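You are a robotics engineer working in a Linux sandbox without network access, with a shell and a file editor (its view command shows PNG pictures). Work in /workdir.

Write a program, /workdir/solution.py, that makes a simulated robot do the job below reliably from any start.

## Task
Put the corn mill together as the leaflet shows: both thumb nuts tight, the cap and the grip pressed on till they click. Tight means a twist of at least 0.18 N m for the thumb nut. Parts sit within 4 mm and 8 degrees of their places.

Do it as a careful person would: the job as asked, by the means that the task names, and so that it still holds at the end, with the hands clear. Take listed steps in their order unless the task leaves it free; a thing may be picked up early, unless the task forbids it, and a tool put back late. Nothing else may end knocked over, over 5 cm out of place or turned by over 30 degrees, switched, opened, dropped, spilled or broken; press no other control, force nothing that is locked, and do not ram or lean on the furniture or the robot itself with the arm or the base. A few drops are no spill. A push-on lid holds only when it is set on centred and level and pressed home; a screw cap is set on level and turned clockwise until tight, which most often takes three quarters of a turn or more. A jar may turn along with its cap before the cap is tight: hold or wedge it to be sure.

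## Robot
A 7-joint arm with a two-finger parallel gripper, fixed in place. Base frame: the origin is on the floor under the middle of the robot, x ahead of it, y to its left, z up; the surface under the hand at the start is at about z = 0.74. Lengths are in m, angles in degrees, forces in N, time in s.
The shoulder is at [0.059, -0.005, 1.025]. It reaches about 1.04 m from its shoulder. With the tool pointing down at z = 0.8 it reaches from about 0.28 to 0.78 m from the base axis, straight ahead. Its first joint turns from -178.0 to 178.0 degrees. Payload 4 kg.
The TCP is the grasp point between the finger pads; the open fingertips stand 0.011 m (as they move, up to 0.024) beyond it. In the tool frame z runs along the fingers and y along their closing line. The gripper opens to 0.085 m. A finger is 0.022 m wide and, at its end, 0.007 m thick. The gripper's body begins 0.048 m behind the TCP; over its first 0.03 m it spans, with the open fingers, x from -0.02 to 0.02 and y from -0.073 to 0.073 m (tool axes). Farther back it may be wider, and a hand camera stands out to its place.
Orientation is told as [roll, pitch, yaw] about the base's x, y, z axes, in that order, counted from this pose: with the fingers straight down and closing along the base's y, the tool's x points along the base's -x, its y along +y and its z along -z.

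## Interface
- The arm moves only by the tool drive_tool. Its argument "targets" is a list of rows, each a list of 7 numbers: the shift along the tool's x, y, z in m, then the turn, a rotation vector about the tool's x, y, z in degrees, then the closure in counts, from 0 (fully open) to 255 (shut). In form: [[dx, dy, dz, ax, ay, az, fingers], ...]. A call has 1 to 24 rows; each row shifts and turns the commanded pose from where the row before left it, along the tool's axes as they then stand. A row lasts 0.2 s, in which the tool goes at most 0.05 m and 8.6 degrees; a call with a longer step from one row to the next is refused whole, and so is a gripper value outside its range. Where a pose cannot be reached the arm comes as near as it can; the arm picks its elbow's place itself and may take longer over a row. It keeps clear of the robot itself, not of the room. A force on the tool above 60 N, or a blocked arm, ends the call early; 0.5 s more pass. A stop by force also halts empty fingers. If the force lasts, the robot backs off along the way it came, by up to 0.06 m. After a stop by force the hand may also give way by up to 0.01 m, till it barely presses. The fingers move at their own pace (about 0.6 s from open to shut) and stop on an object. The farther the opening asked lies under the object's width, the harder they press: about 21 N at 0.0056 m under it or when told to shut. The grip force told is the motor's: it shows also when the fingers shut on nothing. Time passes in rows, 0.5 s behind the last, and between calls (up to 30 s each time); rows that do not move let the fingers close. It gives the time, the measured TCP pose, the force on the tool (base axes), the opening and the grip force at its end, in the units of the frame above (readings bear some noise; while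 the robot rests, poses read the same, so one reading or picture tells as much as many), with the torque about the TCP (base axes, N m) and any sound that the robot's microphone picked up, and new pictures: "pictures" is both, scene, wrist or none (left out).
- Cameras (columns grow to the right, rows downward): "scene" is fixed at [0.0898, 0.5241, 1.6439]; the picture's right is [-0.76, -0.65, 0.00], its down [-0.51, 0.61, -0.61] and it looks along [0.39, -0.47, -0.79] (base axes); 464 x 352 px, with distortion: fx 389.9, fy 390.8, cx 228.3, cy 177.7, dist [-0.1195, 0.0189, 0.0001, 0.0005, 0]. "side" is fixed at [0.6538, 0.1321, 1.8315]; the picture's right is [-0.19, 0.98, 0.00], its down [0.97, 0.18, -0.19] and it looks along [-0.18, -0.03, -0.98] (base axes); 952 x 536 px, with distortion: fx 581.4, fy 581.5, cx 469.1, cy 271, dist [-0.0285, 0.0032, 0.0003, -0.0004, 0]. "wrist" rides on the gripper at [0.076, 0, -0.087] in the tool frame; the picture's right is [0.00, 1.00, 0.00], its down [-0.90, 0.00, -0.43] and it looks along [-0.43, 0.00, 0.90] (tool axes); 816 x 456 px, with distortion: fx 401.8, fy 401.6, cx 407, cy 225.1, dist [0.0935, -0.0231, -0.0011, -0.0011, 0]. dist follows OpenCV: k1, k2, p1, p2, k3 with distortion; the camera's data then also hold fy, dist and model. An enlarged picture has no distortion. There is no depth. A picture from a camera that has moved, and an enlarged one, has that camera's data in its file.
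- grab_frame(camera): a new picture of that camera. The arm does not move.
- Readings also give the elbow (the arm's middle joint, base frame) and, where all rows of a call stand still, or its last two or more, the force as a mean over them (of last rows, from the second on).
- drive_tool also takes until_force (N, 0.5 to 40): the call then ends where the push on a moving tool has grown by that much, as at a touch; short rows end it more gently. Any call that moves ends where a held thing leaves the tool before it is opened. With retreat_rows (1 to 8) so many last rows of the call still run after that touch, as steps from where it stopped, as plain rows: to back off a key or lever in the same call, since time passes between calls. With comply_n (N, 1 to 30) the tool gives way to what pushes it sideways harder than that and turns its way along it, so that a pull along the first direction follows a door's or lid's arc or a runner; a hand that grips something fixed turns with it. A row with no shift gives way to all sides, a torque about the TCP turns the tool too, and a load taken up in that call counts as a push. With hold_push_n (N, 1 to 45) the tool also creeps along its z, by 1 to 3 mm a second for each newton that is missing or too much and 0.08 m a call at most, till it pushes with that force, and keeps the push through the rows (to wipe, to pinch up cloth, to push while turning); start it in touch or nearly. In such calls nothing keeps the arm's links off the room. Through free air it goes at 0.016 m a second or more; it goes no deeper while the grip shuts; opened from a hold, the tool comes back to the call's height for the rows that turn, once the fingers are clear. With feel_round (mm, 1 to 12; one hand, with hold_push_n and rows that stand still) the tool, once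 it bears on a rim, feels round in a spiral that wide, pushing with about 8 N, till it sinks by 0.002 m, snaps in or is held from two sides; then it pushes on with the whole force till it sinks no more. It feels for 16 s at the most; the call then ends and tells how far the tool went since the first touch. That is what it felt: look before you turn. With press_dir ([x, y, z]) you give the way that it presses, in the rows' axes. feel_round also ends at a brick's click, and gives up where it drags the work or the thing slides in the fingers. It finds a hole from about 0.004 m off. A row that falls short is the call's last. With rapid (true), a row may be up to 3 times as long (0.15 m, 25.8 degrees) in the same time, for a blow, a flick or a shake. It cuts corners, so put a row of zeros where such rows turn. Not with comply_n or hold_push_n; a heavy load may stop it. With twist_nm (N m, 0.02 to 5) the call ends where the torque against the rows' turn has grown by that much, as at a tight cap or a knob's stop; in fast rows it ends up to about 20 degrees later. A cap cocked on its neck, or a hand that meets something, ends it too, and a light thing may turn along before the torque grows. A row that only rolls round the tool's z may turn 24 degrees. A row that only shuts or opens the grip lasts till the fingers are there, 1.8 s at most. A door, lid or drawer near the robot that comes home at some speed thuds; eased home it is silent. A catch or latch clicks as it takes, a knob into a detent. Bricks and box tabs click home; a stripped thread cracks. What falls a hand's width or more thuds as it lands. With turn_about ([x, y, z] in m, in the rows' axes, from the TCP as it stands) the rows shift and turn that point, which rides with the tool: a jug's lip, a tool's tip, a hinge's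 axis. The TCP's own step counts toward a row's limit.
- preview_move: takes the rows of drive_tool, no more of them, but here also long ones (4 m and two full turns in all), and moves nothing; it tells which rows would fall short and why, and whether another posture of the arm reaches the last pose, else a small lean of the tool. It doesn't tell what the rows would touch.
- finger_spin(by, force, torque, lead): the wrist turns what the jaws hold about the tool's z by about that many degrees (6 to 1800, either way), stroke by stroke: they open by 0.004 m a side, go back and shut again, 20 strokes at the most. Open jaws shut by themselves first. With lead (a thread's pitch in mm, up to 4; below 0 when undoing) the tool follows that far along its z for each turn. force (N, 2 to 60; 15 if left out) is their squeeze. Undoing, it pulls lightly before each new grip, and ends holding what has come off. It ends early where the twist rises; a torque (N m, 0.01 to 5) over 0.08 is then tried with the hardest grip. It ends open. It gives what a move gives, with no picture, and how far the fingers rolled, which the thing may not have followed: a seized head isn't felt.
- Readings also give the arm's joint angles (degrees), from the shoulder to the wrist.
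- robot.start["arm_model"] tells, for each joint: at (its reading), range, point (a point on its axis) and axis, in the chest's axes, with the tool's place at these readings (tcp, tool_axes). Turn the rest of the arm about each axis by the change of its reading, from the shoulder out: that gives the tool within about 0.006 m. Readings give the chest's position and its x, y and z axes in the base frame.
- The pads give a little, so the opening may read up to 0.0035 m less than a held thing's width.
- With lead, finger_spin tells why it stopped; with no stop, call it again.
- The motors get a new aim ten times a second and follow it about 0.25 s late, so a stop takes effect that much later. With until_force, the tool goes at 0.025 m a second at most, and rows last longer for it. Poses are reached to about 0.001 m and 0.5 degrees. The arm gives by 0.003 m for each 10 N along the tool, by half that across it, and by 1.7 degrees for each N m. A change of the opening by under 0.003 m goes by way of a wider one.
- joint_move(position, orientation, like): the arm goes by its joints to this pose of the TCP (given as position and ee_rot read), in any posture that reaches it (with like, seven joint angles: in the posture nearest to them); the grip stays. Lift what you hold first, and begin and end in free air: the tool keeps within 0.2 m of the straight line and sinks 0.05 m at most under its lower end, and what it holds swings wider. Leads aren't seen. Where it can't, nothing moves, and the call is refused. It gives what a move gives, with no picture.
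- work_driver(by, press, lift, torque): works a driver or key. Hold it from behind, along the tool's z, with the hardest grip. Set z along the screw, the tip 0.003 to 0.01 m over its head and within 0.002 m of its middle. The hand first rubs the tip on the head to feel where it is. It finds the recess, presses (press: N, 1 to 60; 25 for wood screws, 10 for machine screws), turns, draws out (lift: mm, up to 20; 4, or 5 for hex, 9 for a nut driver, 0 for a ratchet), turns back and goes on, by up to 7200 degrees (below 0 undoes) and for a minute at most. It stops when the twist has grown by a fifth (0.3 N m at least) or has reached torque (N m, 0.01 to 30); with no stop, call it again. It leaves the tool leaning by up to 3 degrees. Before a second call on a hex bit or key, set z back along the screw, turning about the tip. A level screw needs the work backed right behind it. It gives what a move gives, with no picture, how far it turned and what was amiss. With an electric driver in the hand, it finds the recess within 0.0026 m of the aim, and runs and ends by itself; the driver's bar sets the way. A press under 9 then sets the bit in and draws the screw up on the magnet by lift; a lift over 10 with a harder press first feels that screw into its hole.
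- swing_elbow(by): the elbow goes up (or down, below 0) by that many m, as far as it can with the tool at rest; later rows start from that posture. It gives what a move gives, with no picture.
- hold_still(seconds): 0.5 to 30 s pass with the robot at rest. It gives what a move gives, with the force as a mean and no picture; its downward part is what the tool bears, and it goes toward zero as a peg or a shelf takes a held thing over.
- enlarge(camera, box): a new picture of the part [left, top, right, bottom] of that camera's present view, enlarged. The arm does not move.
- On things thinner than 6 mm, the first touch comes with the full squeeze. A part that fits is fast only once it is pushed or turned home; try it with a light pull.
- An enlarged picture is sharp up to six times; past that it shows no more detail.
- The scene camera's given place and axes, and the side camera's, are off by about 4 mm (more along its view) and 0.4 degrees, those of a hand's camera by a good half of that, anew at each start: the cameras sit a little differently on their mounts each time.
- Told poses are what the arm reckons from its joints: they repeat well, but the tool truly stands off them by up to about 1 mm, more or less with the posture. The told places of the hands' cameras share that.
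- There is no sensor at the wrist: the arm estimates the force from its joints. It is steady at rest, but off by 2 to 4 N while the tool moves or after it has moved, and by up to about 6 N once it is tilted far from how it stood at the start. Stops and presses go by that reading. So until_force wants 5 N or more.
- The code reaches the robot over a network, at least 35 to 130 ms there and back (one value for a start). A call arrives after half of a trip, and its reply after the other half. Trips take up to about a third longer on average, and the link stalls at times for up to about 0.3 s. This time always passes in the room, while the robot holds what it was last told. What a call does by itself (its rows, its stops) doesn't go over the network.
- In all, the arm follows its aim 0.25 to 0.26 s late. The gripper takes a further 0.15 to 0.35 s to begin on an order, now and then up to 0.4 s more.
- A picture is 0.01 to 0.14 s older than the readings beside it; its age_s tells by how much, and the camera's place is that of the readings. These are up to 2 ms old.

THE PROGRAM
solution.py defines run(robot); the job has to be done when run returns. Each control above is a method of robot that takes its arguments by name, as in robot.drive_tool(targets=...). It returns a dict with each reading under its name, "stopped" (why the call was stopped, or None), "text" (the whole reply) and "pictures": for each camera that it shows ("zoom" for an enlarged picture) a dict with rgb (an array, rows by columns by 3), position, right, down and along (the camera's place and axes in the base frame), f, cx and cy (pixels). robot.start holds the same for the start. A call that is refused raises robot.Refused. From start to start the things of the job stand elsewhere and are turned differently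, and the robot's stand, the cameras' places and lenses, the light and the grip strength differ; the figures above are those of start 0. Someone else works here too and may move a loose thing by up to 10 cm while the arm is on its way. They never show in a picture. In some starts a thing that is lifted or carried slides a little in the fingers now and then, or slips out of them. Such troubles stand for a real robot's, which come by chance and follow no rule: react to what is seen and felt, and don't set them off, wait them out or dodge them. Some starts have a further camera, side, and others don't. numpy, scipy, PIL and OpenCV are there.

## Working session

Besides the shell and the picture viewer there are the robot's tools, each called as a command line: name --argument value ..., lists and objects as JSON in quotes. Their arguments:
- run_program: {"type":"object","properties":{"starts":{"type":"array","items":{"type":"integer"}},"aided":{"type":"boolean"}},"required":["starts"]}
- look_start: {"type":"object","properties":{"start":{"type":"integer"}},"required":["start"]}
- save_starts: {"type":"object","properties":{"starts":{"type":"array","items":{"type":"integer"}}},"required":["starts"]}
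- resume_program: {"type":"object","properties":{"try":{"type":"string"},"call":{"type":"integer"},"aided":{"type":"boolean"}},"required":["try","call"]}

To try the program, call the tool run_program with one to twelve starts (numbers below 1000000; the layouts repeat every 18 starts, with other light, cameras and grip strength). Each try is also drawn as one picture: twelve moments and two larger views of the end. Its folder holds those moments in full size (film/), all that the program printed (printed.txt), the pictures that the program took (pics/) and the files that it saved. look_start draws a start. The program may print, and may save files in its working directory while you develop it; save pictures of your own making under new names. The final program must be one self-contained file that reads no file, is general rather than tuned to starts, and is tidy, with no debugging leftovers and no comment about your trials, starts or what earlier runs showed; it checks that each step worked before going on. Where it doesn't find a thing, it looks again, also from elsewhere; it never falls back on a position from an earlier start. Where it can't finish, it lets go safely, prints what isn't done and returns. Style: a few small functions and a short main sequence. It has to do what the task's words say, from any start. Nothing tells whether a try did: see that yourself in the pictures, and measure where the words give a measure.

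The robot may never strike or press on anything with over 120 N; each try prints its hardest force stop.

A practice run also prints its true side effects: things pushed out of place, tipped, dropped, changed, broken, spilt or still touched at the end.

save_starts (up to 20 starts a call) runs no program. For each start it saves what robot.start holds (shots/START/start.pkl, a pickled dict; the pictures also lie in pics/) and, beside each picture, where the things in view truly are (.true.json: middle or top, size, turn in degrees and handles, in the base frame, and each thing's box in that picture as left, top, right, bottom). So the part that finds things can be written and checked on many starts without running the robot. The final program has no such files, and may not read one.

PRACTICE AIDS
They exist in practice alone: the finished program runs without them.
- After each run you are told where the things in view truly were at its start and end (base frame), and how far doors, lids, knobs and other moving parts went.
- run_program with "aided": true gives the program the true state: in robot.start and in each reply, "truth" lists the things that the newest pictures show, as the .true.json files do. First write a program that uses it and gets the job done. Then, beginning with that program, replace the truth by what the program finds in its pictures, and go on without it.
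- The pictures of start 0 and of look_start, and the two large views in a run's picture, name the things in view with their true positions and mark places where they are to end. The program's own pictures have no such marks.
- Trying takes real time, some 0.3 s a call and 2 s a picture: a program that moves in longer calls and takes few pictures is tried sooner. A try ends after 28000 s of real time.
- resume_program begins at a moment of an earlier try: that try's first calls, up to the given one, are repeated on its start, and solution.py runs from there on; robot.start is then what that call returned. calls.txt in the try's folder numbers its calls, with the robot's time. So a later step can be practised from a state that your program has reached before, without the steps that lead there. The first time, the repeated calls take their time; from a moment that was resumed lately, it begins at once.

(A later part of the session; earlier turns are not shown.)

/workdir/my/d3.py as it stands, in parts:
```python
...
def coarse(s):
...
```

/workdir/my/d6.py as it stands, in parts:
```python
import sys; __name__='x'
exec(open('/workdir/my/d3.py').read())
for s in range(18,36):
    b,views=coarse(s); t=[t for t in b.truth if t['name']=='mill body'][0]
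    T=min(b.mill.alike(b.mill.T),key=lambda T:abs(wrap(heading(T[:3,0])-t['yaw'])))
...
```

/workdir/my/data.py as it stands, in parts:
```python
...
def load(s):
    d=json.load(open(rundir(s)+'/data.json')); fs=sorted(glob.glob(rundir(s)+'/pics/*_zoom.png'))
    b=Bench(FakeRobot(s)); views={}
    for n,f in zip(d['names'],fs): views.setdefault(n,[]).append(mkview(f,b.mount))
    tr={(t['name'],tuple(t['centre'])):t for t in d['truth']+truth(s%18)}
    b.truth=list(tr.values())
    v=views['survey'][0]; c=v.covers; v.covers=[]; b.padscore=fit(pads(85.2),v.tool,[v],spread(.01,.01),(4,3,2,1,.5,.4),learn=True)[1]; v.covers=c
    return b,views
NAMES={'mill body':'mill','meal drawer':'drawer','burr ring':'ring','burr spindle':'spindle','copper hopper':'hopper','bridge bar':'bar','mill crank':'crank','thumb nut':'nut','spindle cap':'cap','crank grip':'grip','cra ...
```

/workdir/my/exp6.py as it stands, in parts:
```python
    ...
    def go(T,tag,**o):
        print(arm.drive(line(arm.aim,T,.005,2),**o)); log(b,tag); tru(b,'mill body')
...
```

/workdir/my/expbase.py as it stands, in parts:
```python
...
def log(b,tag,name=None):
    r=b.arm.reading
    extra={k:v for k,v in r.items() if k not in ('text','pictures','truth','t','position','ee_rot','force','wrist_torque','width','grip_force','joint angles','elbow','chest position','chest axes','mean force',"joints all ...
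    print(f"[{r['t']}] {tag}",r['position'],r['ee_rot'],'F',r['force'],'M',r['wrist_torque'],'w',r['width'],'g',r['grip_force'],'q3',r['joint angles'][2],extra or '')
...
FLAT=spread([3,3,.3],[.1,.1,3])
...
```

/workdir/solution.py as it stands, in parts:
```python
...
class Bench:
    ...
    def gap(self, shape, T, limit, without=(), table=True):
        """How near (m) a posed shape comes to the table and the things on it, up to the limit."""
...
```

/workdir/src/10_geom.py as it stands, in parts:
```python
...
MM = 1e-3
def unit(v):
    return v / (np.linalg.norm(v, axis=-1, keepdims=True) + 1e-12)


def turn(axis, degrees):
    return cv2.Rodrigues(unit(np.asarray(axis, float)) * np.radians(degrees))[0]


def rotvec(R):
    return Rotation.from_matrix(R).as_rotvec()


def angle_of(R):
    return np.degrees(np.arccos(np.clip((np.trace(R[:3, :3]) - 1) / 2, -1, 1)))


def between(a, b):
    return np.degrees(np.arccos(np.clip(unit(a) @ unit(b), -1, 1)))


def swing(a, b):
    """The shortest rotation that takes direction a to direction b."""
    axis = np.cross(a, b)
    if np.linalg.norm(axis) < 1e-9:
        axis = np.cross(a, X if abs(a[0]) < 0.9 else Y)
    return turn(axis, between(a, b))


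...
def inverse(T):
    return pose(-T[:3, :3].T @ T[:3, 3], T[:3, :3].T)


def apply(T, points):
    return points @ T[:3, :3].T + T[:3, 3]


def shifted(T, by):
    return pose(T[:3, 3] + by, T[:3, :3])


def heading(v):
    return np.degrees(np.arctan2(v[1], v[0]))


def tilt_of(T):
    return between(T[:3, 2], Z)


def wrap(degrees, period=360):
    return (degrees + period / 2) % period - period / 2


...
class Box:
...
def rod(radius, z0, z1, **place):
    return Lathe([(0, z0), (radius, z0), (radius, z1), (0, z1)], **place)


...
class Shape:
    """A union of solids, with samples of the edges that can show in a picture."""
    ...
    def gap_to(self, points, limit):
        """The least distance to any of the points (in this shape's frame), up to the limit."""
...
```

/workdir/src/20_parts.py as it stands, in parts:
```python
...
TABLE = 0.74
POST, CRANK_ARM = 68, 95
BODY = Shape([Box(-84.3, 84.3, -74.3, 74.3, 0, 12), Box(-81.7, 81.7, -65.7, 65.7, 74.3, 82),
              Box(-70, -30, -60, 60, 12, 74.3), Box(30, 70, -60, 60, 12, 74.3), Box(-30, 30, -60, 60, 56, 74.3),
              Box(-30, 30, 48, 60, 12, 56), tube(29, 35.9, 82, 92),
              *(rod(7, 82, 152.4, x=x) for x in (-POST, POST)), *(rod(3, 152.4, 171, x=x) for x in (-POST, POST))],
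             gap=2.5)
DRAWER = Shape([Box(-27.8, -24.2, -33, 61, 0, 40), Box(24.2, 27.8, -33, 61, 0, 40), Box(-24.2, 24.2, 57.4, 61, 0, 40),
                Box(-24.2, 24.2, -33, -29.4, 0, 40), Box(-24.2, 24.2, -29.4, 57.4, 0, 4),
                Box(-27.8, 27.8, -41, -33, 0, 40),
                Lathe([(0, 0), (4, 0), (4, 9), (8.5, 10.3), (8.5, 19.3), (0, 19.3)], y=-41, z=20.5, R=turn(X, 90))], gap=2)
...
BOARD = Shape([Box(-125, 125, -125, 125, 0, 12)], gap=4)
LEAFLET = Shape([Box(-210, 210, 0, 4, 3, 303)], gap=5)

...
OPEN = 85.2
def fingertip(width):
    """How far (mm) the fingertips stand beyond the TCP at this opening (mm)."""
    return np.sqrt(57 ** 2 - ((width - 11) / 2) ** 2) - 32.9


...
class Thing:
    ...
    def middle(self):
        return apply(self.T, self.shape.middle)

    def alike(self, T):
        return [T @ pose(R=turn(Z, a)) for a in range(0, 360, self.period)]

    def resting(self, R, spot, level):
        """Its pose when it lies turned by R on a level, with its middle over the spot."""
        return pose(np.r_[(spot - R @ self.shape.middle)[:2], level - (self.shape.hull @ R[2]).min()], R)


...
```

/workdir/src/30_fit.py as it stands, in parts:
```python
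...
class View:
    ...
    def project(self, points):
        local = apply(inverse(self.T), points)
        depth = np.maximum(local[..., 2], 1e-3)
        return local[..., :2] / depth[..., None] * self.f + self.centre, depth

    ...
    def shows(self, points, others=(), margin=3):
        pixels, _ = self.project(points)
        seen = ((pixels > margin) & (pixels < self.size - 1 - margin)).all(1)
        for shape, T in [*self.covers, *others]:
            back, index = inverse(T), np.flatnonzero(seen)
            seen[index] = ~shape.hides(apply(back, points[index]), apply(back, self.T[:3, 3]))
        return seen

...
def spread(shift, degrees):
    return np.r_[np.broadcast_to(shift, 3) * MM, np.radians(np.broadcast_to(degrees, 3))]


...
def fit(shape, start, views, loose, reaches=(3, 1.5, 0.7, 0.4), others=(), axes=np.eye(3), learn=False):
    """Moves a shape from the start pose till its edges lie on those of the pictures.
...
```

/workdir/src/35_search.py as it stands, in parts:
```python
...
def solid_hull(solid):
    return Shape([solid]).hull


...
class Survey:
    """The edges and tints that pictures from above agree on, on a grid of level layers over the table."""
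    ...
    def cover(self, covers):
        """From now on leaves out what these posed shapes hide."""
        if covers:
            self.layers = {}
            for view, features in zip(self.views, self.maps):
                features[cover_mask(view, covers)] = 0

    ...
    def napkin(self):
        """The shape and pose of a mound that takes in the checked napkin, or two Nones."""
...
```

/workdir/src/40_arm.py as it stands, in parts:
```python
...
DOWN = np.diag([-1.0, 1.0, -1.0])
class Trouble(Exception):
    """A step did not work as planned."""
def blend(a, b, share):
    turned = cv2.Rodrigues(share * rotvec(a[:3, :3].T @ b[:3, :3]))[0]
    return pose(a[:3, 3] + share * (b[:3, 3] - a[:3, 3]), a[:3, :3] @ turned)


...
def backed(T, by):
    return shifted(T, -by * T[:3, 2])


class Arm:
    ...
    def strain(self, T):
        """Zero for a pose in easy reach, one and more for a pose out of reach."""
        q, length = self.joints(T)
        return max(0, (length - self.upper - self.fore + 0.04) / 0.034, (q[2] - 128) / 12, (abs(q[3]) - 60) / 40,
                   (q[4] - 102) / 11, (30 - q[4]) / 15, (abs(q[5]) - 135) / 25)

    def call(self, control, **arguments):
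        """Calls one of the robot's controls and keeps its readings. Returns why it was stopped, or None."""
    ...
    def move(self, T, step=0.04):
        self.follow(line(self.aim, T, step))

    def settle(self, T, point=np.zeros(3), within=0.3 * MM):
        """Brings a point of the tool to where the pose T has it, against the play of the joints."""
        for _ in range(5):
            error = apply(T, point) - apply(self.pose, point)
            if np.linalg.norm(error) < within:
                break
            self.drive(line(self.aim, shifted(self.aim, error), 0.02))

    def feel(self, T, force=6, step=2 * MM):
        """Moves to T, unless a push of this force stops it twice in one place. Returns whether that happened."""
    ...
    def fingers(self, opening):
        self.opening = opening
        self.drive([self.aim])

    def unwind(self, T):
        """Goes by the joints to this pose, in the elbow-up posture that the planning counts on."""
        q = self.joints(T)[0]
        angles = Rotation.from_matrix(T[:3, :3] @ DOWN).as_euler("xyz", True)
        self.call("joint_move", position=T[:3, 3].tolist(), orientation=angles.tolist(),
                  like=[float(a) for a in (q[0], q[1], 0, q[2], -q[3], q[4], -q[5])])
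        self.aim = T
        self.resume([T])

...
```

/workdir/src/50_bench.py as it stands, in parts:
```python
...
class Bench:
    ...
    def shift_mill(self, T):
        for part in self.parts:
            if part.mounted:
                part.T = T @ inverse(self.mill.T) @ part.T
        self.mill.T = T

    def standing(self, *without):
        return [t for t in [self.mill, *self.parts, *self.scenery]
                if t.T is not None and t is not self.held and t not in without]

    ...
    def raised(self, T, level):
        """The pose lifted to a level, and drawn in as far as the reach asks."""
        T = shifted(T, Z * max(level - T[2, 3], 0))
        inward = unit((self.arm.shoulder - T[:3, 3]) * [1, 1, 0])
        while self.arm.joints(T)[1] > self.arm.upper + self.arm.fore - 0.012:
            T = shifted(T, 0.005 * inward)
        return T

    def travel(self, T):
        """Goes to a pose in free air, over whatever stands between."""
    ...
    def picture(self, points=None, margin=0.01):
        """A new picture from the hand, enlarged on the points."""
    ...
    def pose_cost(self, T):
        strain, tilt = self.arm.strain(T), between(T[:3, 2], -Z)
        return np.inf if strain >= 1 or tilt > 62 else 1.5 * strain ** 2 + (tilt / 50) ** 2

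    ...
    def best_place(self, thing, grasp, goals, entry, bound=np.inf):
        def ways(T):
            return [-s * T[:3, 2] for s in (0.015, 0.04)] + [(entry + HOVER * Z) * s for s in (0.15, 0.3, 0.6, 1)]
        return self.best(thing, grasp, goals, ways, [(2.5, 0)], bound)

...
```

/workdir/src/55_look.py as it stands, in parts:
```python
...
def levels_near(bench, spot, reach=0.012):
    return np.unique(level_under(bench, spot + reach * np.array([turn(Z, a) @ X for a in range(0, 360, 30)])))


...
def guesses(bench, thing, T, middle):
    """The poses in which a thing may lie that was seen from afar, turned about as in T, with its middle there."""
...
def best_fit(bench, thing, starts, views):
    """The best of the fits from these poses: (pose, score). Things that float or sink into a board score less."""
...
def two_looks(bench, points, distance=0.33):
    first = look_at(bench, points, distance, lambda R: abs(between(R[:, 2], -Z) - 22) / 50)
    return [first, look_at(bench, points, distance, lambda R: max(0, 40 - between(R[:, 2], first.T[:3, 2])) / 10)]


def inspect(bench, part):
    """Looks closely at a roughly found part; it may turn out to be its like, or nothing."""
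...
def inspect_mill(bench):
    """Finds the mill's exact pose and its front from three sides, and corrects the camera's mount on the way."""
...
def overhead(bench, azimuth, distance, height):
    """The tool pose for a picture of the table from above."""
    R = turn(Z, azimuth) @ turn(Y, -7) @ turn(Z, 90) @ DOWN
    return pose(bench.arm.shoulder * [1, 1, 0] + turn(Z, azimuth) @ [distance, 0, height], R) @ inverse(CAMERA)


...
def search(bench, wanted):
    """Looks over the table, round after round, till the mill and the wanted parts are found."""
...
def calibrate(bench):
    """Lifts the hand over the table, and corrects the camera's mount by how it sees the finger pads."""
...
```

```bash
cd /workdir && cat > src/60_handle.py <<'E'
# ---------------------------------------------------------------- taking and putting

def forget(thing):
    thing.T, thing.score, thing.mounted = None, None, False


def pick_up(bench, part, plan):
    """Takes a part as planned, after a last look at it. Returns the plan's goal."""
    arm, (cost, grasp, part.T, spare, goal) = bench.arm, plan
    arm.opening = min(grasp.width + 2 * spare, OPEN)
    bench.travel(bench.raised(backed(part.T @ grasp.T, 0.06), 0))
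    view = bench.picture(apply(part.T, part.shape.hull), 0.02)
    T, matched = fit(part.shape, part.T, [view], spread([3, 3, 0.3], [0.3, 0.3, 3]), others=bench.others(part))
    note(bench, f"pick {part.name} cost {cost:.1f} lean {grasp.lean} seen {matched:.2f}/{part.score:.2f} {((T - part.T)[:3, 3] / MM).round(1)}")
    if matched < 0.55 * part.score:
        forget(part)
        raise Trouble(f"the {part.name} is not where it was")
    part.T, tool = T, T @ grasp.T
    for T in (backed(tool, 0.022), tool):
        if arm.feel(T, 8, 5 * MM) and np.linalg.norm(arm.pose[:3, 3] - tool[:3, 3]) > 2.5 * MM:
            forget(part)
            raise Trouble(f"the fingers met something on their way to the {part.name}")
        arm.settle(T, within=0.5 * MM)
    arm.fingers(0)
    if not -4 < arm.width - grasp.width < 2.5 or arm.width < 1:
        forget(part)
        raise Trouble(f"the fingers did not shut on the {part.name} as they should {arm.width:.1f}")
    bench.held, bench.hold, bench.grasp = part, inverse(grasp.T), grasp
    arm.move(shifted(arm.aim, 0.02 * Z), 0.01)
    return goal


def check_hold(bench, view):
    """Finds how the part lies in the fingers, also if it has slid or turned in them."""
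    part, pinch = bench.held, view.tool @ pose((fingertip(bench.arm.width) - 6) * MM * Z)

    def tried(slip, loose, reaches):
        start = pinch @ slip @ inverse(pinch) @ view.tool @ bench.hold
        return fit(part.shape, start, [view], loose, reaches, bench.others(), view.tool[:3, :3])

    T, matched = tried(np.eye(4), spread([1.2, 0.3, 0.7], [0.7, 2, 0.7]), (2, 1, 0.5, 0.3))
    first = matched
    if matched < 0.85 * part.score:
        slips = [pose([x * MM, 0, z * MM], turn(Y, a)) for x in (-4, 0, 4) for z in (-2, 3, 8) for a in (-20, -8, 0, 8, 20)]
        slid, better = max((tried(slip, spread([3, 0.4, 3], [1.5, 6, 1.5]), (3, 1.5, 0.7, 0.4)) for slip in slips),
                           key=lambda c: c[1])
        if better > matched + 0.05:
            T, matched = slid, better
    change = inverse(view.tool) @ T @ inverse(bench.hold)
    note(bench, f" hold {first:.2f} {matched:.2f} {(change[:3, 3] / MM).round(1)} {np.degrees(rotvec(change[:3, :3])).round(1)}")
    if matched < 0.3:
        raise Trouble(f"the {part.name} does not show clearly in the fingers")
    bench.hold = inverse(view.tool) @ T


def hover(bench, goal, entry, base=None):
    """Holds the part clear of its goal and looks at both. Returns the goal as the base's place in the picture has it."""
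    part = bench.held
    bench.travel(shifted(goal, entry + HOVER * Z) @ inverse(bench.hold))
    view = bench.picture(np.vstack([apply(T, part.shape.hull) for T in (bench.arm.pose @ bench.hold, goal)]), 0.025)
    check_hold(bench, view)
    if base:
        view.covers.append((part.shape, view.tool @ bench.hold))
        loose = spread([1.2, 1.2, 0.2], [0.05, 0.05, 0.3 if base is bench.mill else 3])
        T, matched = fit(base.shape, base.T, [view], loose, (2, 1, 0.5, 0.3), bench.others(base))
        note(bench, f" base {matched:.2f} {((T - base.T)[:3, 3] / MM).round(1)}")
        if matched > 0.35:
            return T @ inverse(base.T) @ goal
    return goal


def lower(bench, goal, heights):
    """Lowers the held part till it rests, taking aim anew over each height. Returns how far over the goal that is."""
    arm, tool = bench.arm, goal @ inverse(bench.hold)
    for height in heights:
        if arm.feel(shifted(tool, (height + 4 * MM) * Z), step=5 * MM):
            break
        arm.settle(shifted(tool, (height + 4 * MM) * Z), bench.hold[:3, 3])
    else:
        if not arm.feel(shifted(tool, -7 * MM * Z)):
            return -np.inf
    note(bench, f" down {(((arm.pose @ bench.hold) - goal)[:3, 3] / MM).round(1)}")
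    return (arm.pose @ bench.hold)[2, 3] - goal[2, 3]


def let_go(bench):
    arm, part = bench.arm, bench.held
    part.T, bench.held = arm.pose @ bench.hold, None
    arm.fingers(min(bench.grasp.width + 6, OPEN))
    arm.feel(backed(arm.aim, 0.02), 12, 5 * MM)
    arm.move(bench.raised(backed(arm.aim, 0.045), 0), 0.02)


def put_down(bench, goal):
    """Stands the held part on the table at the goal, and looks how it came to rest."""
    part = bench.held
    hover(bench, goal, 0 * Z)
    if abs(lower(bench, goal, [0.002])) > 8 * MM:
        raise Trouble(f"the {part.name} found no level place")
    let_go(bench)
    view = bench.picture(apply(goal, part.shape.hull), 0.02)
    part.T, matched = fit(part.shape, goal, [view], FLAT, others=bench.others(part))
    note(bench, f" put {matched:.2f} {((part.T - goal)[:3, 3] / MM).round(1)}")
    if matched < 0.8 * part.score:
        part.score = None
        inspect(bench, part)


def free_places(bench, part, zones):
    """Upright poses for a part on a few clear and level spots in easy reach, outside the zones."""
    radius = np.linalg.norm((part.shape.hull - part.shape.middle)[:, :2], axis=1).max()
    known = np.vstack([apply(t.T, t.shape.hull) for t in bench.standing()] + bench.footing)
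    table, spots = cv2.convexHull(np.float32(known[:, :2])), []
    grid = [bench.arm.shoulder * [1, 1, 0] + turn(Z, azimuth) @ [distance, 0, TABLE]
            for distance in np.arange(0.34, 0.63, 0.02) for azimuth in range(-85, 60, 3)]
    grid = [spot for spot in grid if cv2.pointPolygonTest(table, tuple(spot[:2]), True) > -0.02
            and len(levels_near(bench, spot, radius + 0.012)) == 1]

    def cost(spot):
        pillar = pose(spot)
        room = min([bench.gap(PILLAR, pillar, radius + 0.07, [part, *bench.boards], False)] +
                   [0.03 + zone.gap_to(apply(inverse(T) @ pillar, PILLAR.cloud), 1) for zone, T in zones]) - radius
        reach = np.linalg.norm((spot - bench.arm.shoulder)[:2])
        return np.inf if room < 0.03 else 2 * abs(reach - 0.48) + 0.4 * np.linalg.norm(spot - part.middle) - 6 * room

    for price, spot in sorted(((cost(spot), spot) for spot in grid), key=lambda c: c[0]):
        if price < np.inf and len(spots) < 4 and all(np.linalg.norm(spot - other) > 0.07 for other in spots):
            spots.append(spot)
    return [part.resting(turn(Z, yaw), spot, levels_near(bench, spot)[0]) for spot in spots for yaw in range(0, 360, 30)]


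def set_aside(bench, part, zones=()):
    """Stands a part upright on a free place; a neighbour that leaves the hand no room goes first."""
    zones = [*zones, *drawer_way(bench, bench.mill.T)]
    for neighbour in sorted(bench.loose(), key=lambda p: np.inf if p.T is None else np.linalg.norm(p.middle - part.middle))[:4]:
        plan = neighbour.score and bench.plan(neighbour, free_places(bench, neighbour, zones), 0 * Z, 90)
        if plan:
            return put_down(bench, pick_up(bench, neighbour, plan))
    raise Trouble(f"no way to take hold of the {part.name}")


def fetch(bench, part, goals, entry):
    """Takes a part so that it can go to one of the goals, by way of a free place if it lies badly. Returns that goal."""
    for dearest in (6, 12, 12, 12):
        if not part.score:
            search(bench, [part])
        plan = bench.plan(part, goals, entry, part.lean)
        if plan and plan[0] < dearest:
            return pick_up(bench, part, plan)
        set_aside(bench, part)
    raise Trouble(f"no grasp takes the {part.name} to its place")


def recover(bench):
    """Gets the hand empty and clear of everything after a trouble."""
    arm, part = bench.arm, bench.held
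    if part and arm.width > max(bench.grasp.width - 4, 1) and arm.reading["grip_force"] > 8:
        arm.move(bench.raised(arm.aim, arm.aim[2, 3] + 0.04), 0.01)
        places = free_places(bench, part, drawer_way(bench, bench.mill.T))
        goal = bench.best_place(part, bench.grasp, places, 0 * Z)[1]
        put_down(bench, part.T if goal is None else goal)
    else:
        if part:
            forget(part)
        bench.held = None
        arm.fingers(min(max(arm.width + 6, arm.opening), OPEN))
        arm.feel(backed(arm.aim, 0.02), 12, 5 * MM)
    arm.move(bench.raised(arm.aim, 1.06))


E
cat > src/70_steps.py <<'E'
# ---------------------------------------------------------------- the steps of the leaflet

DRAWER_WAY = Shape([Box(-35, 35, -200, -75, 12.5, 90), Box(-60, 60, -180, -75, 15, 90), Box(-85, 85, -215, -75, 58, 200)])
DRAWER_OUT, DRAWER_RUN = 0.04, 0.065


def drawer_way(bench, T):
    """The room that the drawer and the hand still need in front of the mill at T."""
    return [] if bench.parts[0].mounted else [(DRAWER_WAY, T)]


def upright(T, point, yaw):
    """The pose of the tool pointing down at a point (mm) of the frame T."""
    return T @ pose(np.array(point) * MM, turn(Z, yaw) @ DOWN)


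def in_the_way(things, zones, margin):
    return [t for t in things if t.T is not None
            and any(zone.gap_to(apply(inverse(T) @ t.T, t.shape.cloud), margin) < margin for zone, T in zones)]


def workable(bench, T, strain):
    """Whether the hand reaches all places of the mill at T with this little strain, and the drawer has its way."""
    tops = [[bench.arm.strain(upright(T, (x, 0, z), yaw)) for yaw in range(0, 360, 45)]
            for x, z in ((-POST, 215), (POST, 215), (CRANK_ARM, 260))]
    front = [[max(bench.arm.strain(upright(T, (0, y, 60), yaw)) for y in (-165, -96)) for yaw in (90, -90)]]
    return all(min(strains) < strain for strains in tops + front * len(drawer_way(bench, T))) \
        and not in_the_way([bench.leaflet, bench.napkin], drawer_way(bench, T), (0.8 - strain) * 0.03 + 0.002)


def tow_track(bench):
    """The poses along the shortest straight and free way to a handy place for the mill; none if it needs none."""
    start, parts = bench.mill.T, bench.standing(*bench.scenery)
    if workable(bench, start, 0.75):
        return []
    inward, tracks = heading(bench.arm.shoulder - start[:3, 3]), []
    for side in sorted(range(-75, 76, 5), key=abs):
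        track = []
        for length in np.arange(0.01, 0.17, 0.01):
            track.append(shifted(start, turn(Z, inward + side) @ X * length))
            if bench.gap(BODY, track[-1], 0.01, parts, False) < min(0.008, 0.1 * length):
                break
            if workable(bench, track[-1], 0.4):
                tracks.append(track)
                break
    return min(tracks, key=len, default=[])


def tow(bench, shift):
    """Draws the mill along by shut fingers in its seat."""
    arm = bench.arm
    T = min((upright(bench.mill.T, (0, 0, 85 + fingertip(0)), yaw) for yaw in (0, 180)),
            key=lambda T: bench.pose_cost(T) + bench.pose_cost(shifted(T, shift)))
    arm.opening = 0
    bench.travel(bench.raised(backed(T, 0.1), 0))
    bench.mill.score = None
    if not arm.feel(T, 8, 5 * MM) or arm.pose[2, 3] < T[2, 3] + 3 * MM:
        arm.feel(shifted(T, shift + 0.02 * unit(shift)), 35, 4 * MM)
        bench.shift_mill(shifted(bench.mill.T, (arm.pose[:3, 3] - T[:3, 3]) * [1, 1, 0] - 0.02 * unit(shift)))
        arm.move(shifted(arm.aim, -0.012 * unit(shift)), 0.01)
    arm.move(bench.raised(backed(arm.aim, 0.11), 0), 0.02)
    inspect_mill(bench)


def make_room(bench):
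    """Brings the mill within reach, and clears the drawer's way."""
    for _ in range(12):
        track = tow_track(bench)
        swept = [(BODY, T) for T in track]
        zones = drawer_way(bench, (track or [bench.mill.T])[-1])
        blocking = in_the_way(bench.loose(), swept, 0.012) + in_the_way(bench.loose()[1:], zones, 0.003)
        note(bench, f"room: tow {len(track)} blocking {[p.name for p in blocking]}")
        if blocking:
            set_aside(bench, blocking[0], swept + zones)
        elif track:
            tow(bench, track[-1][:3, 3] - bench.mill.T[:3, 3])
        else:
            return
    raise Trouble("the drawer's way stays blocked")


def confirm(bench, part, home):
    """Checks by a picture that a part sits in its place, and counts it as mounted only then."""
    points, others = apply(home, part.shape.hull), bench.others(part)
    T, matched = fit(part.shape, home, [bench.picture(points, 0.02)], spread([1.5, 1.5, 0.3], [0.3, 0.3, 2]),
                     (2, 1, 0.5, 0.3), others)
    note(bench, f" confirm {matched:.2f} {((inverse(home) @ T)[:3, 3] / MM).round(1)} {angle_of(inverse(home) @ T):.1f}")
    if matched < 0.6 * part.score or np.linalg.norm(T[:3, 3] - home[:3, 3]) > 2.5 * MM:
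        views = two_looks(bench, points, 0.27)
        starts = [shifted(home, height * MM * Z) for height in (0, 5, 10, 17, 25)]
        T, matched = max((fit(part.shape, T, views, FREE, (4, 2, 1, 0.5), others) for T in starts), key=lambda c: c[1])
        note(bench, f" again {matched:.2f} {((inverse(home) @ T)[:3, 3] / MM).round(1)} {angle_of(inverse(home) @ T):.1f}")
        if matched < 0.5 * part.score:
            forget(part)
            raise Trouble(f"the {part.name} does not show in its place")
    part.T = T
    if np.linalg.norm(T[:3, 3] - home[:3, 3]) > 3.5 * MM or angle_of(inverse(home) @ T) > 6:
        raise Trouble(f"the {part.name} is not quite in its place")
    part.mounted = True


def seat(bench, part, base, home, short=4.5 * MM):
    """Fetches a part and lowers it to its home on the base, or at most short over it. Returns where that home is."""
    goal = fetch(bench, part, part.alike(home), part.entry[0] * Z)
    for _ in range(4):
        aim = hover(bench, goal, part.entry[0] * Z, base)
        height = lower(bench, aim, part.entry)
        if abs(height) < short:
            return aim
        bench.arm.move(shifted(bench.arm.aim, (part.entry[0] + 0.012 - max(height, -0.007)) * Z), 0.01)
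    bench.mill.score = None
    raise Trouble(f"the {part.name} does not go down into its place")


def set_on(bench, part):
    home = seat(bench, part, bench.mill, bench.mill.T @ part.home)
    let_go(bench)
    confirm(bench, part, home)


def slide_in(bench, drawer):
    """Carries the drawer into the mouth of its opening, and lets go of it there."""
    arm = bench.arm
    make_room(bench)
    out = -bench.mill.T[:3, 1]
    goal = fetch(bench, drawer, [shifted(bench.mill.T @ drawer.home, DRAWER_OUT * out + 2 * MM * Z)], DRAWER_RUN * out)
    tool = hover(bench, goal, DRAWER_RUN * out) @ inverse(bench.hold)
    before = shifted(tool, DRAWER_RUN * out)
    if not arm.feel(before, step=4 * MM):
        arm.settle(before, np.array(apply(bench.hold, DRAWER.high * Y)))
        arm.feel(shifted(arm.aim, -DRAWER_RUN * out), step=4 * MM)
    note(bench, f" in {((inverse(goal) @ arm.pose @ bench.hold)[:3, 3] / MM).round(1)}")
    if np.linalg.norm(arm.pose[:3, 3] - tool[:3, 3]) > 0.012:
        arm.move(shifted(before, 2 * MM * Z), 0.01)
        bench.mill.score = None
        raise Trouble("the drawer does not go into its opening")
    let_go(bench)
    drawer.mounted = True


def fit_drawer(bench, drawer):
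    arm = bench.arm
    if not drawer.mounted:
        slide_in(bench, drawer)
    start, end = min(([upright(bench.mill.T, (0, y, 46), yaw) for y in (-158, -90)] for yaw in (90, -90)),
                     key=lambda poses: sum(map(bench.pose_cost, poses)))
    arm.opening = 0
    bench.travel(bench.raised(backed(start, 0.06), 0))
    pushed = not arm.feel(start, 8, 5 * MM) and arm.feel(end, 8, 3 * MM)
    reached = (inverse(bench.mill.T) @ arm.pose)[1, 3] / MM
    note(bench, f" pushed {reached:.1f}")
    arm.move(blend(arm.aim, start, 0.2), 0.01)
    arm.move(bench.raised(backed(arm.aim, 0.09), 0), 0.02)
    if not pushed or abs(reached + 96.5) > 3:
        raise Trouble("the drawer is not pushed home")
    drawer.T = bench.mill.T @ drawer.home


def spin(bench, by, torque):
    """Turns the nut between the fingers on. Returns whether the twist has reached the torque."""
    stopped = bench.arm.call("finger_spin", by=by, force=15, torque=torque, lead=1) or ""
    bench.arm.aim, bench.arm.opening = bench.arm.pose, 42
    note(bench, f" spin {bench.arm.reading.get('fingers rolled')} {stopped}")
    if stopped and "twist" not in stopped:
        raise Trouble(f"the nut does not turn on: {stopped}")
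    return bool(stopped)


def fit_nut(bench, nut):
    arm = bench.arm
    if not nut.mounted:
        nut.T = seat(bench, nut, bench.mill, bench.mill.T @ nut.home, 7.8 * MM)
        bench.held, nut.mounted = None, True
        spin(bench, 360, 0.2)
    else:
        arm.opening = 42
        T = min((upright(nut.T, (0, 0, 70), yaw) for yaw in range(0, 360, 30)), key=bench.pose_cost)
        bench.travel(T)
    for _ in range(8):
        T = pose(apply(nut.T, (4 + fingertip(28)) * MM * Z), swing(arm.aim[:3, 2], -Z) @ arm.aim[:3, :3])
        arm.feel(T, 10, 4 * MM)
        arm.settle(T, within=0.5 * MM)
        if tight := spin(bench, 720, 0.2):
            spin(bench, 60, 0.33)
            break
    arm.move(bench.raised(backed(arm.aim, 0.065), 0), 0.02)
    arm.unroll()
    if not tight:
        raise Trouble("the nut does not get tight")
    confirm(bench, nut, nut.T)


def square_spindle(bench):
    """Turns the spindle's square in line with the bar, by pinching it."""
    arm = bench.arm
    T = min((upright(bench.mill.T, (0, 0, 184 + fingertip(8)), yaw) for yaw in range(0, 360, 90)),
            key=lambda T: sum(bench.pose_cost(T @ pose(R=turn(Z, a))) for a in (0, 30)))
    arm.opening = 24
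    bench.travel(bench.raised(backed(T, 0.04), 0))
    if not arm.feel(T, 8, 5 * MM):
        for _ in range(4):
            arm.settle(T)
            arm.fingers(0)
            note(bench, f" pinch {arm.width:.1f}")
            square = arm.width < 8.2
            arm.move(arm.aim @ pose(R=turn(Z, 0 if square else 27)))
            arm.fingers(24)
            arm.move(T)
            if square:
                return arm.move(bench.raised(backed(T, 0.04), 0), 0.02)
    raise Trouble("the spindle's square does not turn in line")


def fit_crank(bench, crank):
    square_spindle(bench)
    set_on(bench, crank)


def press_on(bench, part):
    """Sets the cap or the grip on its pin, and presses till it clicks."""
    arm, crank = bench.arm, bench.parts[7]
    arm.heard = ""
    if not part.mounted:
        part.T = seat(bench, part, crank, crank.T @ inverse(crank.home) @ part.home, 5 * MM)
        home = part.T
        for force in (9, 14, 20):
            if "snap" not in arm.heard:
                arm.feel(shifted(arm.aim, -0.012 * Z), force, MM)
                note(bench, f" press {force} {(((arm.pose @ bench.hold) - home)[:3, 3] / MM).round(1)} {arm.heard}")
        let_go(bench)
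        confirm(bench, part, home)
    if "snap" not in arm.heard:
        top = part.shape.high[2] / MM + fingertip(0)
        T = min((upright(part.T, (0, 0, top), yaw) for yaw in range(0, 360, 30)), key=bench.pose_cost)
        arm.opening = 0
        bench.travel(bench.raised(backed(T, 0.02), 0))
        arm.feel(backed(T, -0.015), 30, MM)
        arm.move(bench.raised(backed(T, 0.05), 0), 0.02)
    if "snap" not in arm.heard:
        raise Trouble(f"the {part.name} has not clicked")


STEPS = {"drawer": fit_drawer, "nut": fit_nut, "crank": fit_crank, "cap": press_on, "grip": press_on}


E
cat > src/80_main.py <<'E'
# ---------------------------------------------------------------- the job

def note(bench, text):
    print(f"[{bench.arm.reading['t']:.0f}] {text}")


def clear_hand(bench):
    """Recovers from a trouble; if the held part finds no place, it is lowered till it rests and let go."""
    for last in (False, False, True):
        try:
            if last and bench.held:
                bench.arm.feel(shifted(bench.arm.aim, -0.3 * Z), step=5 * MM)
                part = bench.held
                let_go(bench)
                forget(part)
            return recover(bench)
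        except Trouble as trouble:
            note(bench, f"TROUBLE in recovery: {trouble}")


def insist(bench, part):
    """Puts one part in its place, looking anew after each trouble. Returns whether that worked."""
    for _ in range(6):
        try:
            if not (bench.mill.score and part.score):
                search(bench, bench.loose() if not bench.footing else [part])
            STEPS.get(part.name, set_on)(bench, part)
            return True
        except Trouble as trouble:
            note(bench, f"TROUBLE {trouble}")
            clear_hand(bench)
    return False


def run(robot):
    bench = Bench(robot)
    calibrate(bench)
    for index, part in enumerate(bench.parts):
        if not insist(bench, part):
            print("Not done:", ", ".join(p.name for p in bench.parts[index:]))
            break
    else:
        print("The mill is put together.")
    clear_hand(bench)
E
python3 - <<'E'
p='/workdir/src/40_arm.py'; s=open(p).read()
s=s.replace('''    def unwind(self, T):''','''    def unroll(self):
        """Rolls the last joint back to the middle of its range."""
        angle = self.reading["joint angles"][6]
        self.follow([self.aim @ pose(R=turn(Z, a)) for a in np.linspace(0, angle, int(abs(angle) / 20) + 2)[1:]])

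    def unwind(self, T):''')
open(p,'w').write(s)
p='/workdir/src/20_parts.py'; s=open(p).read()
s=s.replace('''LEAFLET = Shape''','''PILLAR = Shape([rod(1, 0, 150)])
LEAFLET = Shape''')
open(p,'w').write(s)
E
cat > my/dry.py <<'E'
# kinematic dry run of the planning with the close-look poses of the dataset
import sys; args=sys.argv[1:]; __name__='x'
exec(open('/workdir/my/d3.py').read())
def note(b,t): 
    if t.startswith('room'): b.log.append(t[6:])
class FA(Arm):
    pose=property(lambda s:s.aim); width=property(lambda s:s.w)
    def drive(s,path,**o):
        s.aim=path[-1]; return False
    def follow(s,path,**o):
        for T in path:
            if s.strain(T)>1.2: s.b.log.append('STRAIN %.2f'%s.strain(T)); break
        s.aim=path[-1]
def pick_up(b,p,plan):
    c,g,p.T,spare,goal=plan; b.arm.opening=b.arm.w=min(g.width+2*spare,OPEN)
    b.travel(b.raised(backed(p.T@g.T,.06),0)); b.arm.aim=shifted(p.T@g.T,.02*Z); b.arm.w=g.width
    b.held,b.hold,b.grasp=p,inverse(g.T),g
    b.log.append(f'{p.name}({c:.1f}'+(f',L{g.lean}' if g.lean else '')+(f',t{between((p.T@g.T)[:3,2],-Z):.0f}>{between((goal@g.T)[:3,2],-Z):.0f}' if g.lean or tilt_of(p.T)>2 else '')+')'); return goal
def place(b,goal,entry):
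    p=b.held; b.travel(shifted(goal,entry+HOVER*Z)@inverse(b.hold)); p.T=goal; b.arm.aim=b.raised(backed(goal@b.grasp.T,.065),0); b.held=None
def put_down(b,goal): b.log[-1]+='*'; place(b,goal,0*Z)
def tow(b,shift): b.shift_mill(shifted(b.mill.T,shift)); b.log.append(f'TOW{(shift[:2]*100).round()}')
def exact(s):
    b,views=coarse(s); f=f'/workdir/my/exact_{s}.pkl'
    if not os.path.exists(f):
        t=[t for t in b.truth if t['name']=='mill body'][0]
        b.mill.T=min(b.mill.alike(b.mill.T),key=lambda T:abs(wrap(heading(T[:3,0])-t['yaw'])))
        sv=Survey(views['survey']); sv.cover([(LEAFLET,b.leaflet.T)]); sh,T=sv.napkin()
        nuts=[t for t in b.truth if t['name']=='thumb nut']
        for p in b.parts:
            if p.name=='nut': p.T=p.resting(np.eye(3),np.array(nuts.pop()['centre']),TABLE)
        for p in b.parts:
            vs=[v for v in views.get(p.name,[]) if v.shows(p.middle[None])[0] and np.linalg.norm(v.project(p.middle)[0]-v.centre)<200]
            p.T=best_fit(b,p,guesses(b,p,p.T,p.middle),vs)[0]
        pickle.dump(([t.T for t in [b.mill,*b.parts]],[(x.low,x.high) for x in sh.solids],T),open(f,'wb'))
    Ts,boxes,b.napkin.T=pickle.load(open(f,'rb')); b.napkin.shape=Shape([Box(*(np.c_[l,h].ravel()/MM)) for l,h in boxes])
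    for t,T in zip([b.mill,*b.parts],Ts): t.T=T; t.score=1; b.footing.append(T[:3,3])
    a=b.arm; T=a.pose; a.__class__=FA; a.aim=overhead(b,0,.49,1.2); a.w=85; a.b=b; b.log=[]
    return b
for s in map(int,args):
    b=exact(s); t0=time.process_time()
    try:
        make_room(b); out=-b.mill.T[:3,1]
        for p in b.parts:
            if p.name=='drawer': goals,e=[shifted(b.mill.T@p.home,DRAWER_OUT*out+2*MM*Z)],DRAWER_RUN*out
            else: goals,e=p.alike(b.mill.T@p.home),p.entry[0]*Z
            g=fetch(b,p,goals,e); place(b,g,e); p.mounted=True
            if p.name=='drawer': p.T=b.mill.T@p.home
    except Trouble as e: b.log.append('TROUBLE '+str(e))
    print(s%18,' '.join(b.log),f'{time.process_time()-t0:.0f}s',flush=True)
E
export OMP_NUM_THREADS=1 OPENBLAS_NUM_THREADS=1; (timeout 560 python3 my/dry.py 18 19 20 21 22 23 24 25 26 > my/o1.txt 2>&1 &  timeout 560 python3 my/dry.py 27 28 29 30 31 32 33 34 35 > my/o2.txt 2>&1; wait); cat my/o1.txt my/o2.txt
```

```text
0 tow 0 blocking [] drawer(0.2) ring(0.9) spindle(0.4) hopper(1.2,L-24,t24>24) bar(0.7) nut(0.4) nut(2.0,L24,t8>24)* nut(0.4) crank(0.4) cap(0.5) grip(3.8,L45,t39>45)* grip(0.1) 19s
1 tow 4 blocking ['grip'] grip(0.1)* tow 4 blocking [] TOW[-4. -1.] tow 0 blocking [] drawer(0.2) ring(0.9) spindle(0.5,L-12,t12>12) hopper(1.3,L-24,t24>24) bar(0.7) nut(0.4) nut(0.4) crank(0.3,L-12,t7>12) cap(0.9,L12,t12>12)* cap(0.1) grip(0.1) 12s
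2 tow 10 blocking ['crank'] crank(0.1)* tow 10 blocking [] TOW[-10.  -0.] tow 0 blocking [] drawer(0.2) ring(0.9) spindle(0.2) hopper(1.0,L-24,t11>24) bar(1.6,L-24,t35>24) STRAIN 1.24 nut(0.4) nut(0.4) crank(0.1) cap(0.5) grip(0.3) 12s
3 tow 0 blocking ['nut'] nut(0.1)* tow 0 blocking [] ring(0.1)* spindle(0.2)* drawer(3.0)* drawer(0.2) ring(0.9) spindle(0.2) hopper(1.2,L-24,t24>24) bar(0.7) crank(0.7,L12,t12>12)* cap(7.8,L60,t30>60)* cap(0.1)* cap(0.1)* TROUBLE no grasp takes the nut to its place 42s
4 tow 0 blocking ['nut'] nut(0.1)* tow 0 blocking [] drawer(2.3,L-12,t4>12) ring(0.9) spindle(1.3,L24,t24>24) hopper(1.0,L-24,t7>24) bar(0.4,L-12,t12>12) nut(0.4) nut(0.4) crank(0.4) cap(0.2) grip(0.1) 13s
5 tow 0 blocking ['ring'] ring(0.1)* tow 0 blocking [] drawer(0.2) ring(0.9) spindle(0.2) hopper(1.0,L24,t12>24) bar(0.6,L12,t7>12) nut(0.4) nut(0.4) crank(0.4) cap(0.5) grip(0.1) 12s
6 tow 4 blocking ['grip'] grip(0.1)* tow 4 blocking [] TOW[-4. -0.] tow 0 blocking [] drawer(0.2) ring(0.9) spindle(0.2) hopper(2.4,L35,t21>35) bar(0.7) nut(0.4) nut(7.9,L60,t13>60)* nut(0.4) crank(0.4,L12,t12>12) cap(0.5) grip(0.1) 14s
7 tow 0 blocking ['spindle', 'crank'] spindle(0.2)* tow 0 blocking ['crank'] crank(0.4,t11>0)* tow 0 blocking [] drawer(0.9,L-12,t4>12) ring(0.9) spindle(0.2) hopper(1.2,L24,t24>24) bar(0.1) nut(0.4) nut(1.2,L12,t12>12)* nut(0.4) crank(0.1) cap(0.6) grip(0.4,L12,t12>12)* grip(0.4) 14s
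8 tow 0 blocking [] drawer(0.3) ring(1.7,L-12,t12>12) spindle(8.8,L-60,t38>60)* STRAIN 1.29 spindle(0.2) hopper(1.2,L-24,t24>24) bar(3.8,L-35,t27>35) nut(0.4) nut(2.7,L24,t24>24)* nut(0.4) crank(0.5) cap(6.9,L-45,t45>45)* cap(0.1) grip(0.1) 23s
9 tow 0 blocking ['ring'] ring(0.2)* tow 0 blocking [] drawer(0.2) ring(0.9) nut(0.1)* nut(0.1)* nut(0.1)* nut(0.1)* TROUBLE no grasp takes the spindle to its place 11s
10 tow 0 blocking [] drawer(0.3,t9>0) ring(0.9) spindle(0.2) hopper(1.2,L24,t24>24) bar(0.7) nut(5.6,L35,t15>35)* nut(0.4) nut(6.1,L45,t16>45)* nut(0.4) crank(0.1) cap(0.5) grip(3.9,L-45,t41>45)* grip(0.1) 14s
11 tow 0 blocking ['spindle', 'crank'] spindle(0.2)* tow 0 blocking ['crank'] crank(0.4,L12,t12>12)* tow 0 blocking [] drawer(0.2) ring(0.9) spindle(0.2) hopper(1.2,L24,t24>24) bar(0.1) nut(0.4) nut(0.4) crank(0.1) cap(0.3) grip(0.1) 13s
12 tow 0 blocking [] drawer(0.2) ring(0.9) spindle(0.2) hopper(1.2,L24,t24>24) bar(0.6) nut(1.0) nut(0.4) crank(0.4) cap(0.1) grip(0.1) 11s
13 tow 9 blocking [] TOW[-9. -2.] tow 0 blocking [] drawer(0.7) ring(0.9) spindle(0.2) hopper(1.1,L-24,t11>24) bar(0.8) nut(0.5) nut(3.7,L-35,t3>35)* TROUBLE no free way for the hand 25s
14 tow 0 blocking ['nut'] nut(0.1)* tow 0 blocking [] drawer(2.4,L12,t12>12) ring(0.9) spindle(0.2) hopper(2.5,L35,t23>35) bar(0.8) nut(0.4) nut(0.4) crank(0.1) cap(0.1) grip(1.2,L-12,t12>12)* grip(0.1) 20s
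15 tow 7 blocking ['spindle'] spindle(0.2)* tow 7 blocking [] TOW[-5.  5.] tow 0 blocking [] drawer(0.2) ring(1.6,t15>0) spindle(0.2) hopper(1.2,L24,t24>24) crank(0.6)* nut(0.4)* grip(0.1)* TROUBLE no free way for the hand 20s
16 tow 0 blocking ['nut'] nut(0.1)* tow 0 blocking [] drawer(0.2) ring(0.9) spindle(0.2) hopper(1.2,L24,t24>24) bar(0.2) nut(0.4) nut(0.5) grip(0.4,L12,t12>12)* cap(0.5)* grip(0.1)* grip(0.1)* TROUBLE no grasp takes the crank to its place 37s
17 tow 0 blocking ['nut', 'grip'] nut(0.2)* tow 0 blocking ['grip'] grip(0.1)* tow 0 blocking [] drawer(0.2) ring(0.9) spindle(0.2) hopper(1.2,L24,t24>24) bar(0.7) nut(1.1,L-12,t12>12)* nut(0.4) nut(0.4) crank(0.4) cap(0.5) grip(0.1) 13s
```

```bash
cd /workdir && cat > my/plot.py <<'E'
def plot(b,extra=(),size=(640,520),scale=620):
    im=np.full((size[1],size[0],3),255,np.uint8)
    P=lambda p:np.int32(np.c_[size[0]/2-(p[:,1]+.08)*scale,size[1]-(p[:,0]-.12)*scale])
    for r in (.5,.72): cv2.circle(im,tuple(P(np.array([[.06,0]]))[0].tolist()),int(r*scale),(200,200,200))
    for t in b.boards+[t for t in b.standing() if t not in b.boards]:
        for so in t.shape.solids:
            cv2.polylines(im,[cv2.convexHull(P(apply(t.T,solid_hull(so))))],True,(0,0,0) if t in b.parts else (160,120,0))
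        if t in b.parts: cv2.putText(im,t.name[:4]+(f' {tilt_of(t.T):.0f}' if tilt_of(t.T)>3 else ''),tuple((P(t.middle[None])[0]+[8,-8]).tolist()),0,.4,(0,0,255))
    for sh,T in [*extra,(DRAWER_WAY,b.mill.T)]:
        for so in sh.solids: cv2.polylines(im,[cv2.convexHull(P(apply(T,solid_hull(so))))],True,(0,180,0))
    return im
E
cat > my/d7.py <<'E'
import sys; a=sys.argv[1:]; sys.argv=sys.argv[:1]
exec(open('/workdir/my/dry.py').read()); exec(open('/workdir/my/plot.py').read())
ims=[]
for s in map(int,a):
    im=plot(exact(s)); cv2.putText(im,str(s%18),(5,25),0,.9,(0,0,0)); ims.append(im)
grid(ims,3)
E
rm -f my/m.png; python3 my/d7.py 21 27 31 33 34 26
```

```text
(no output)
```

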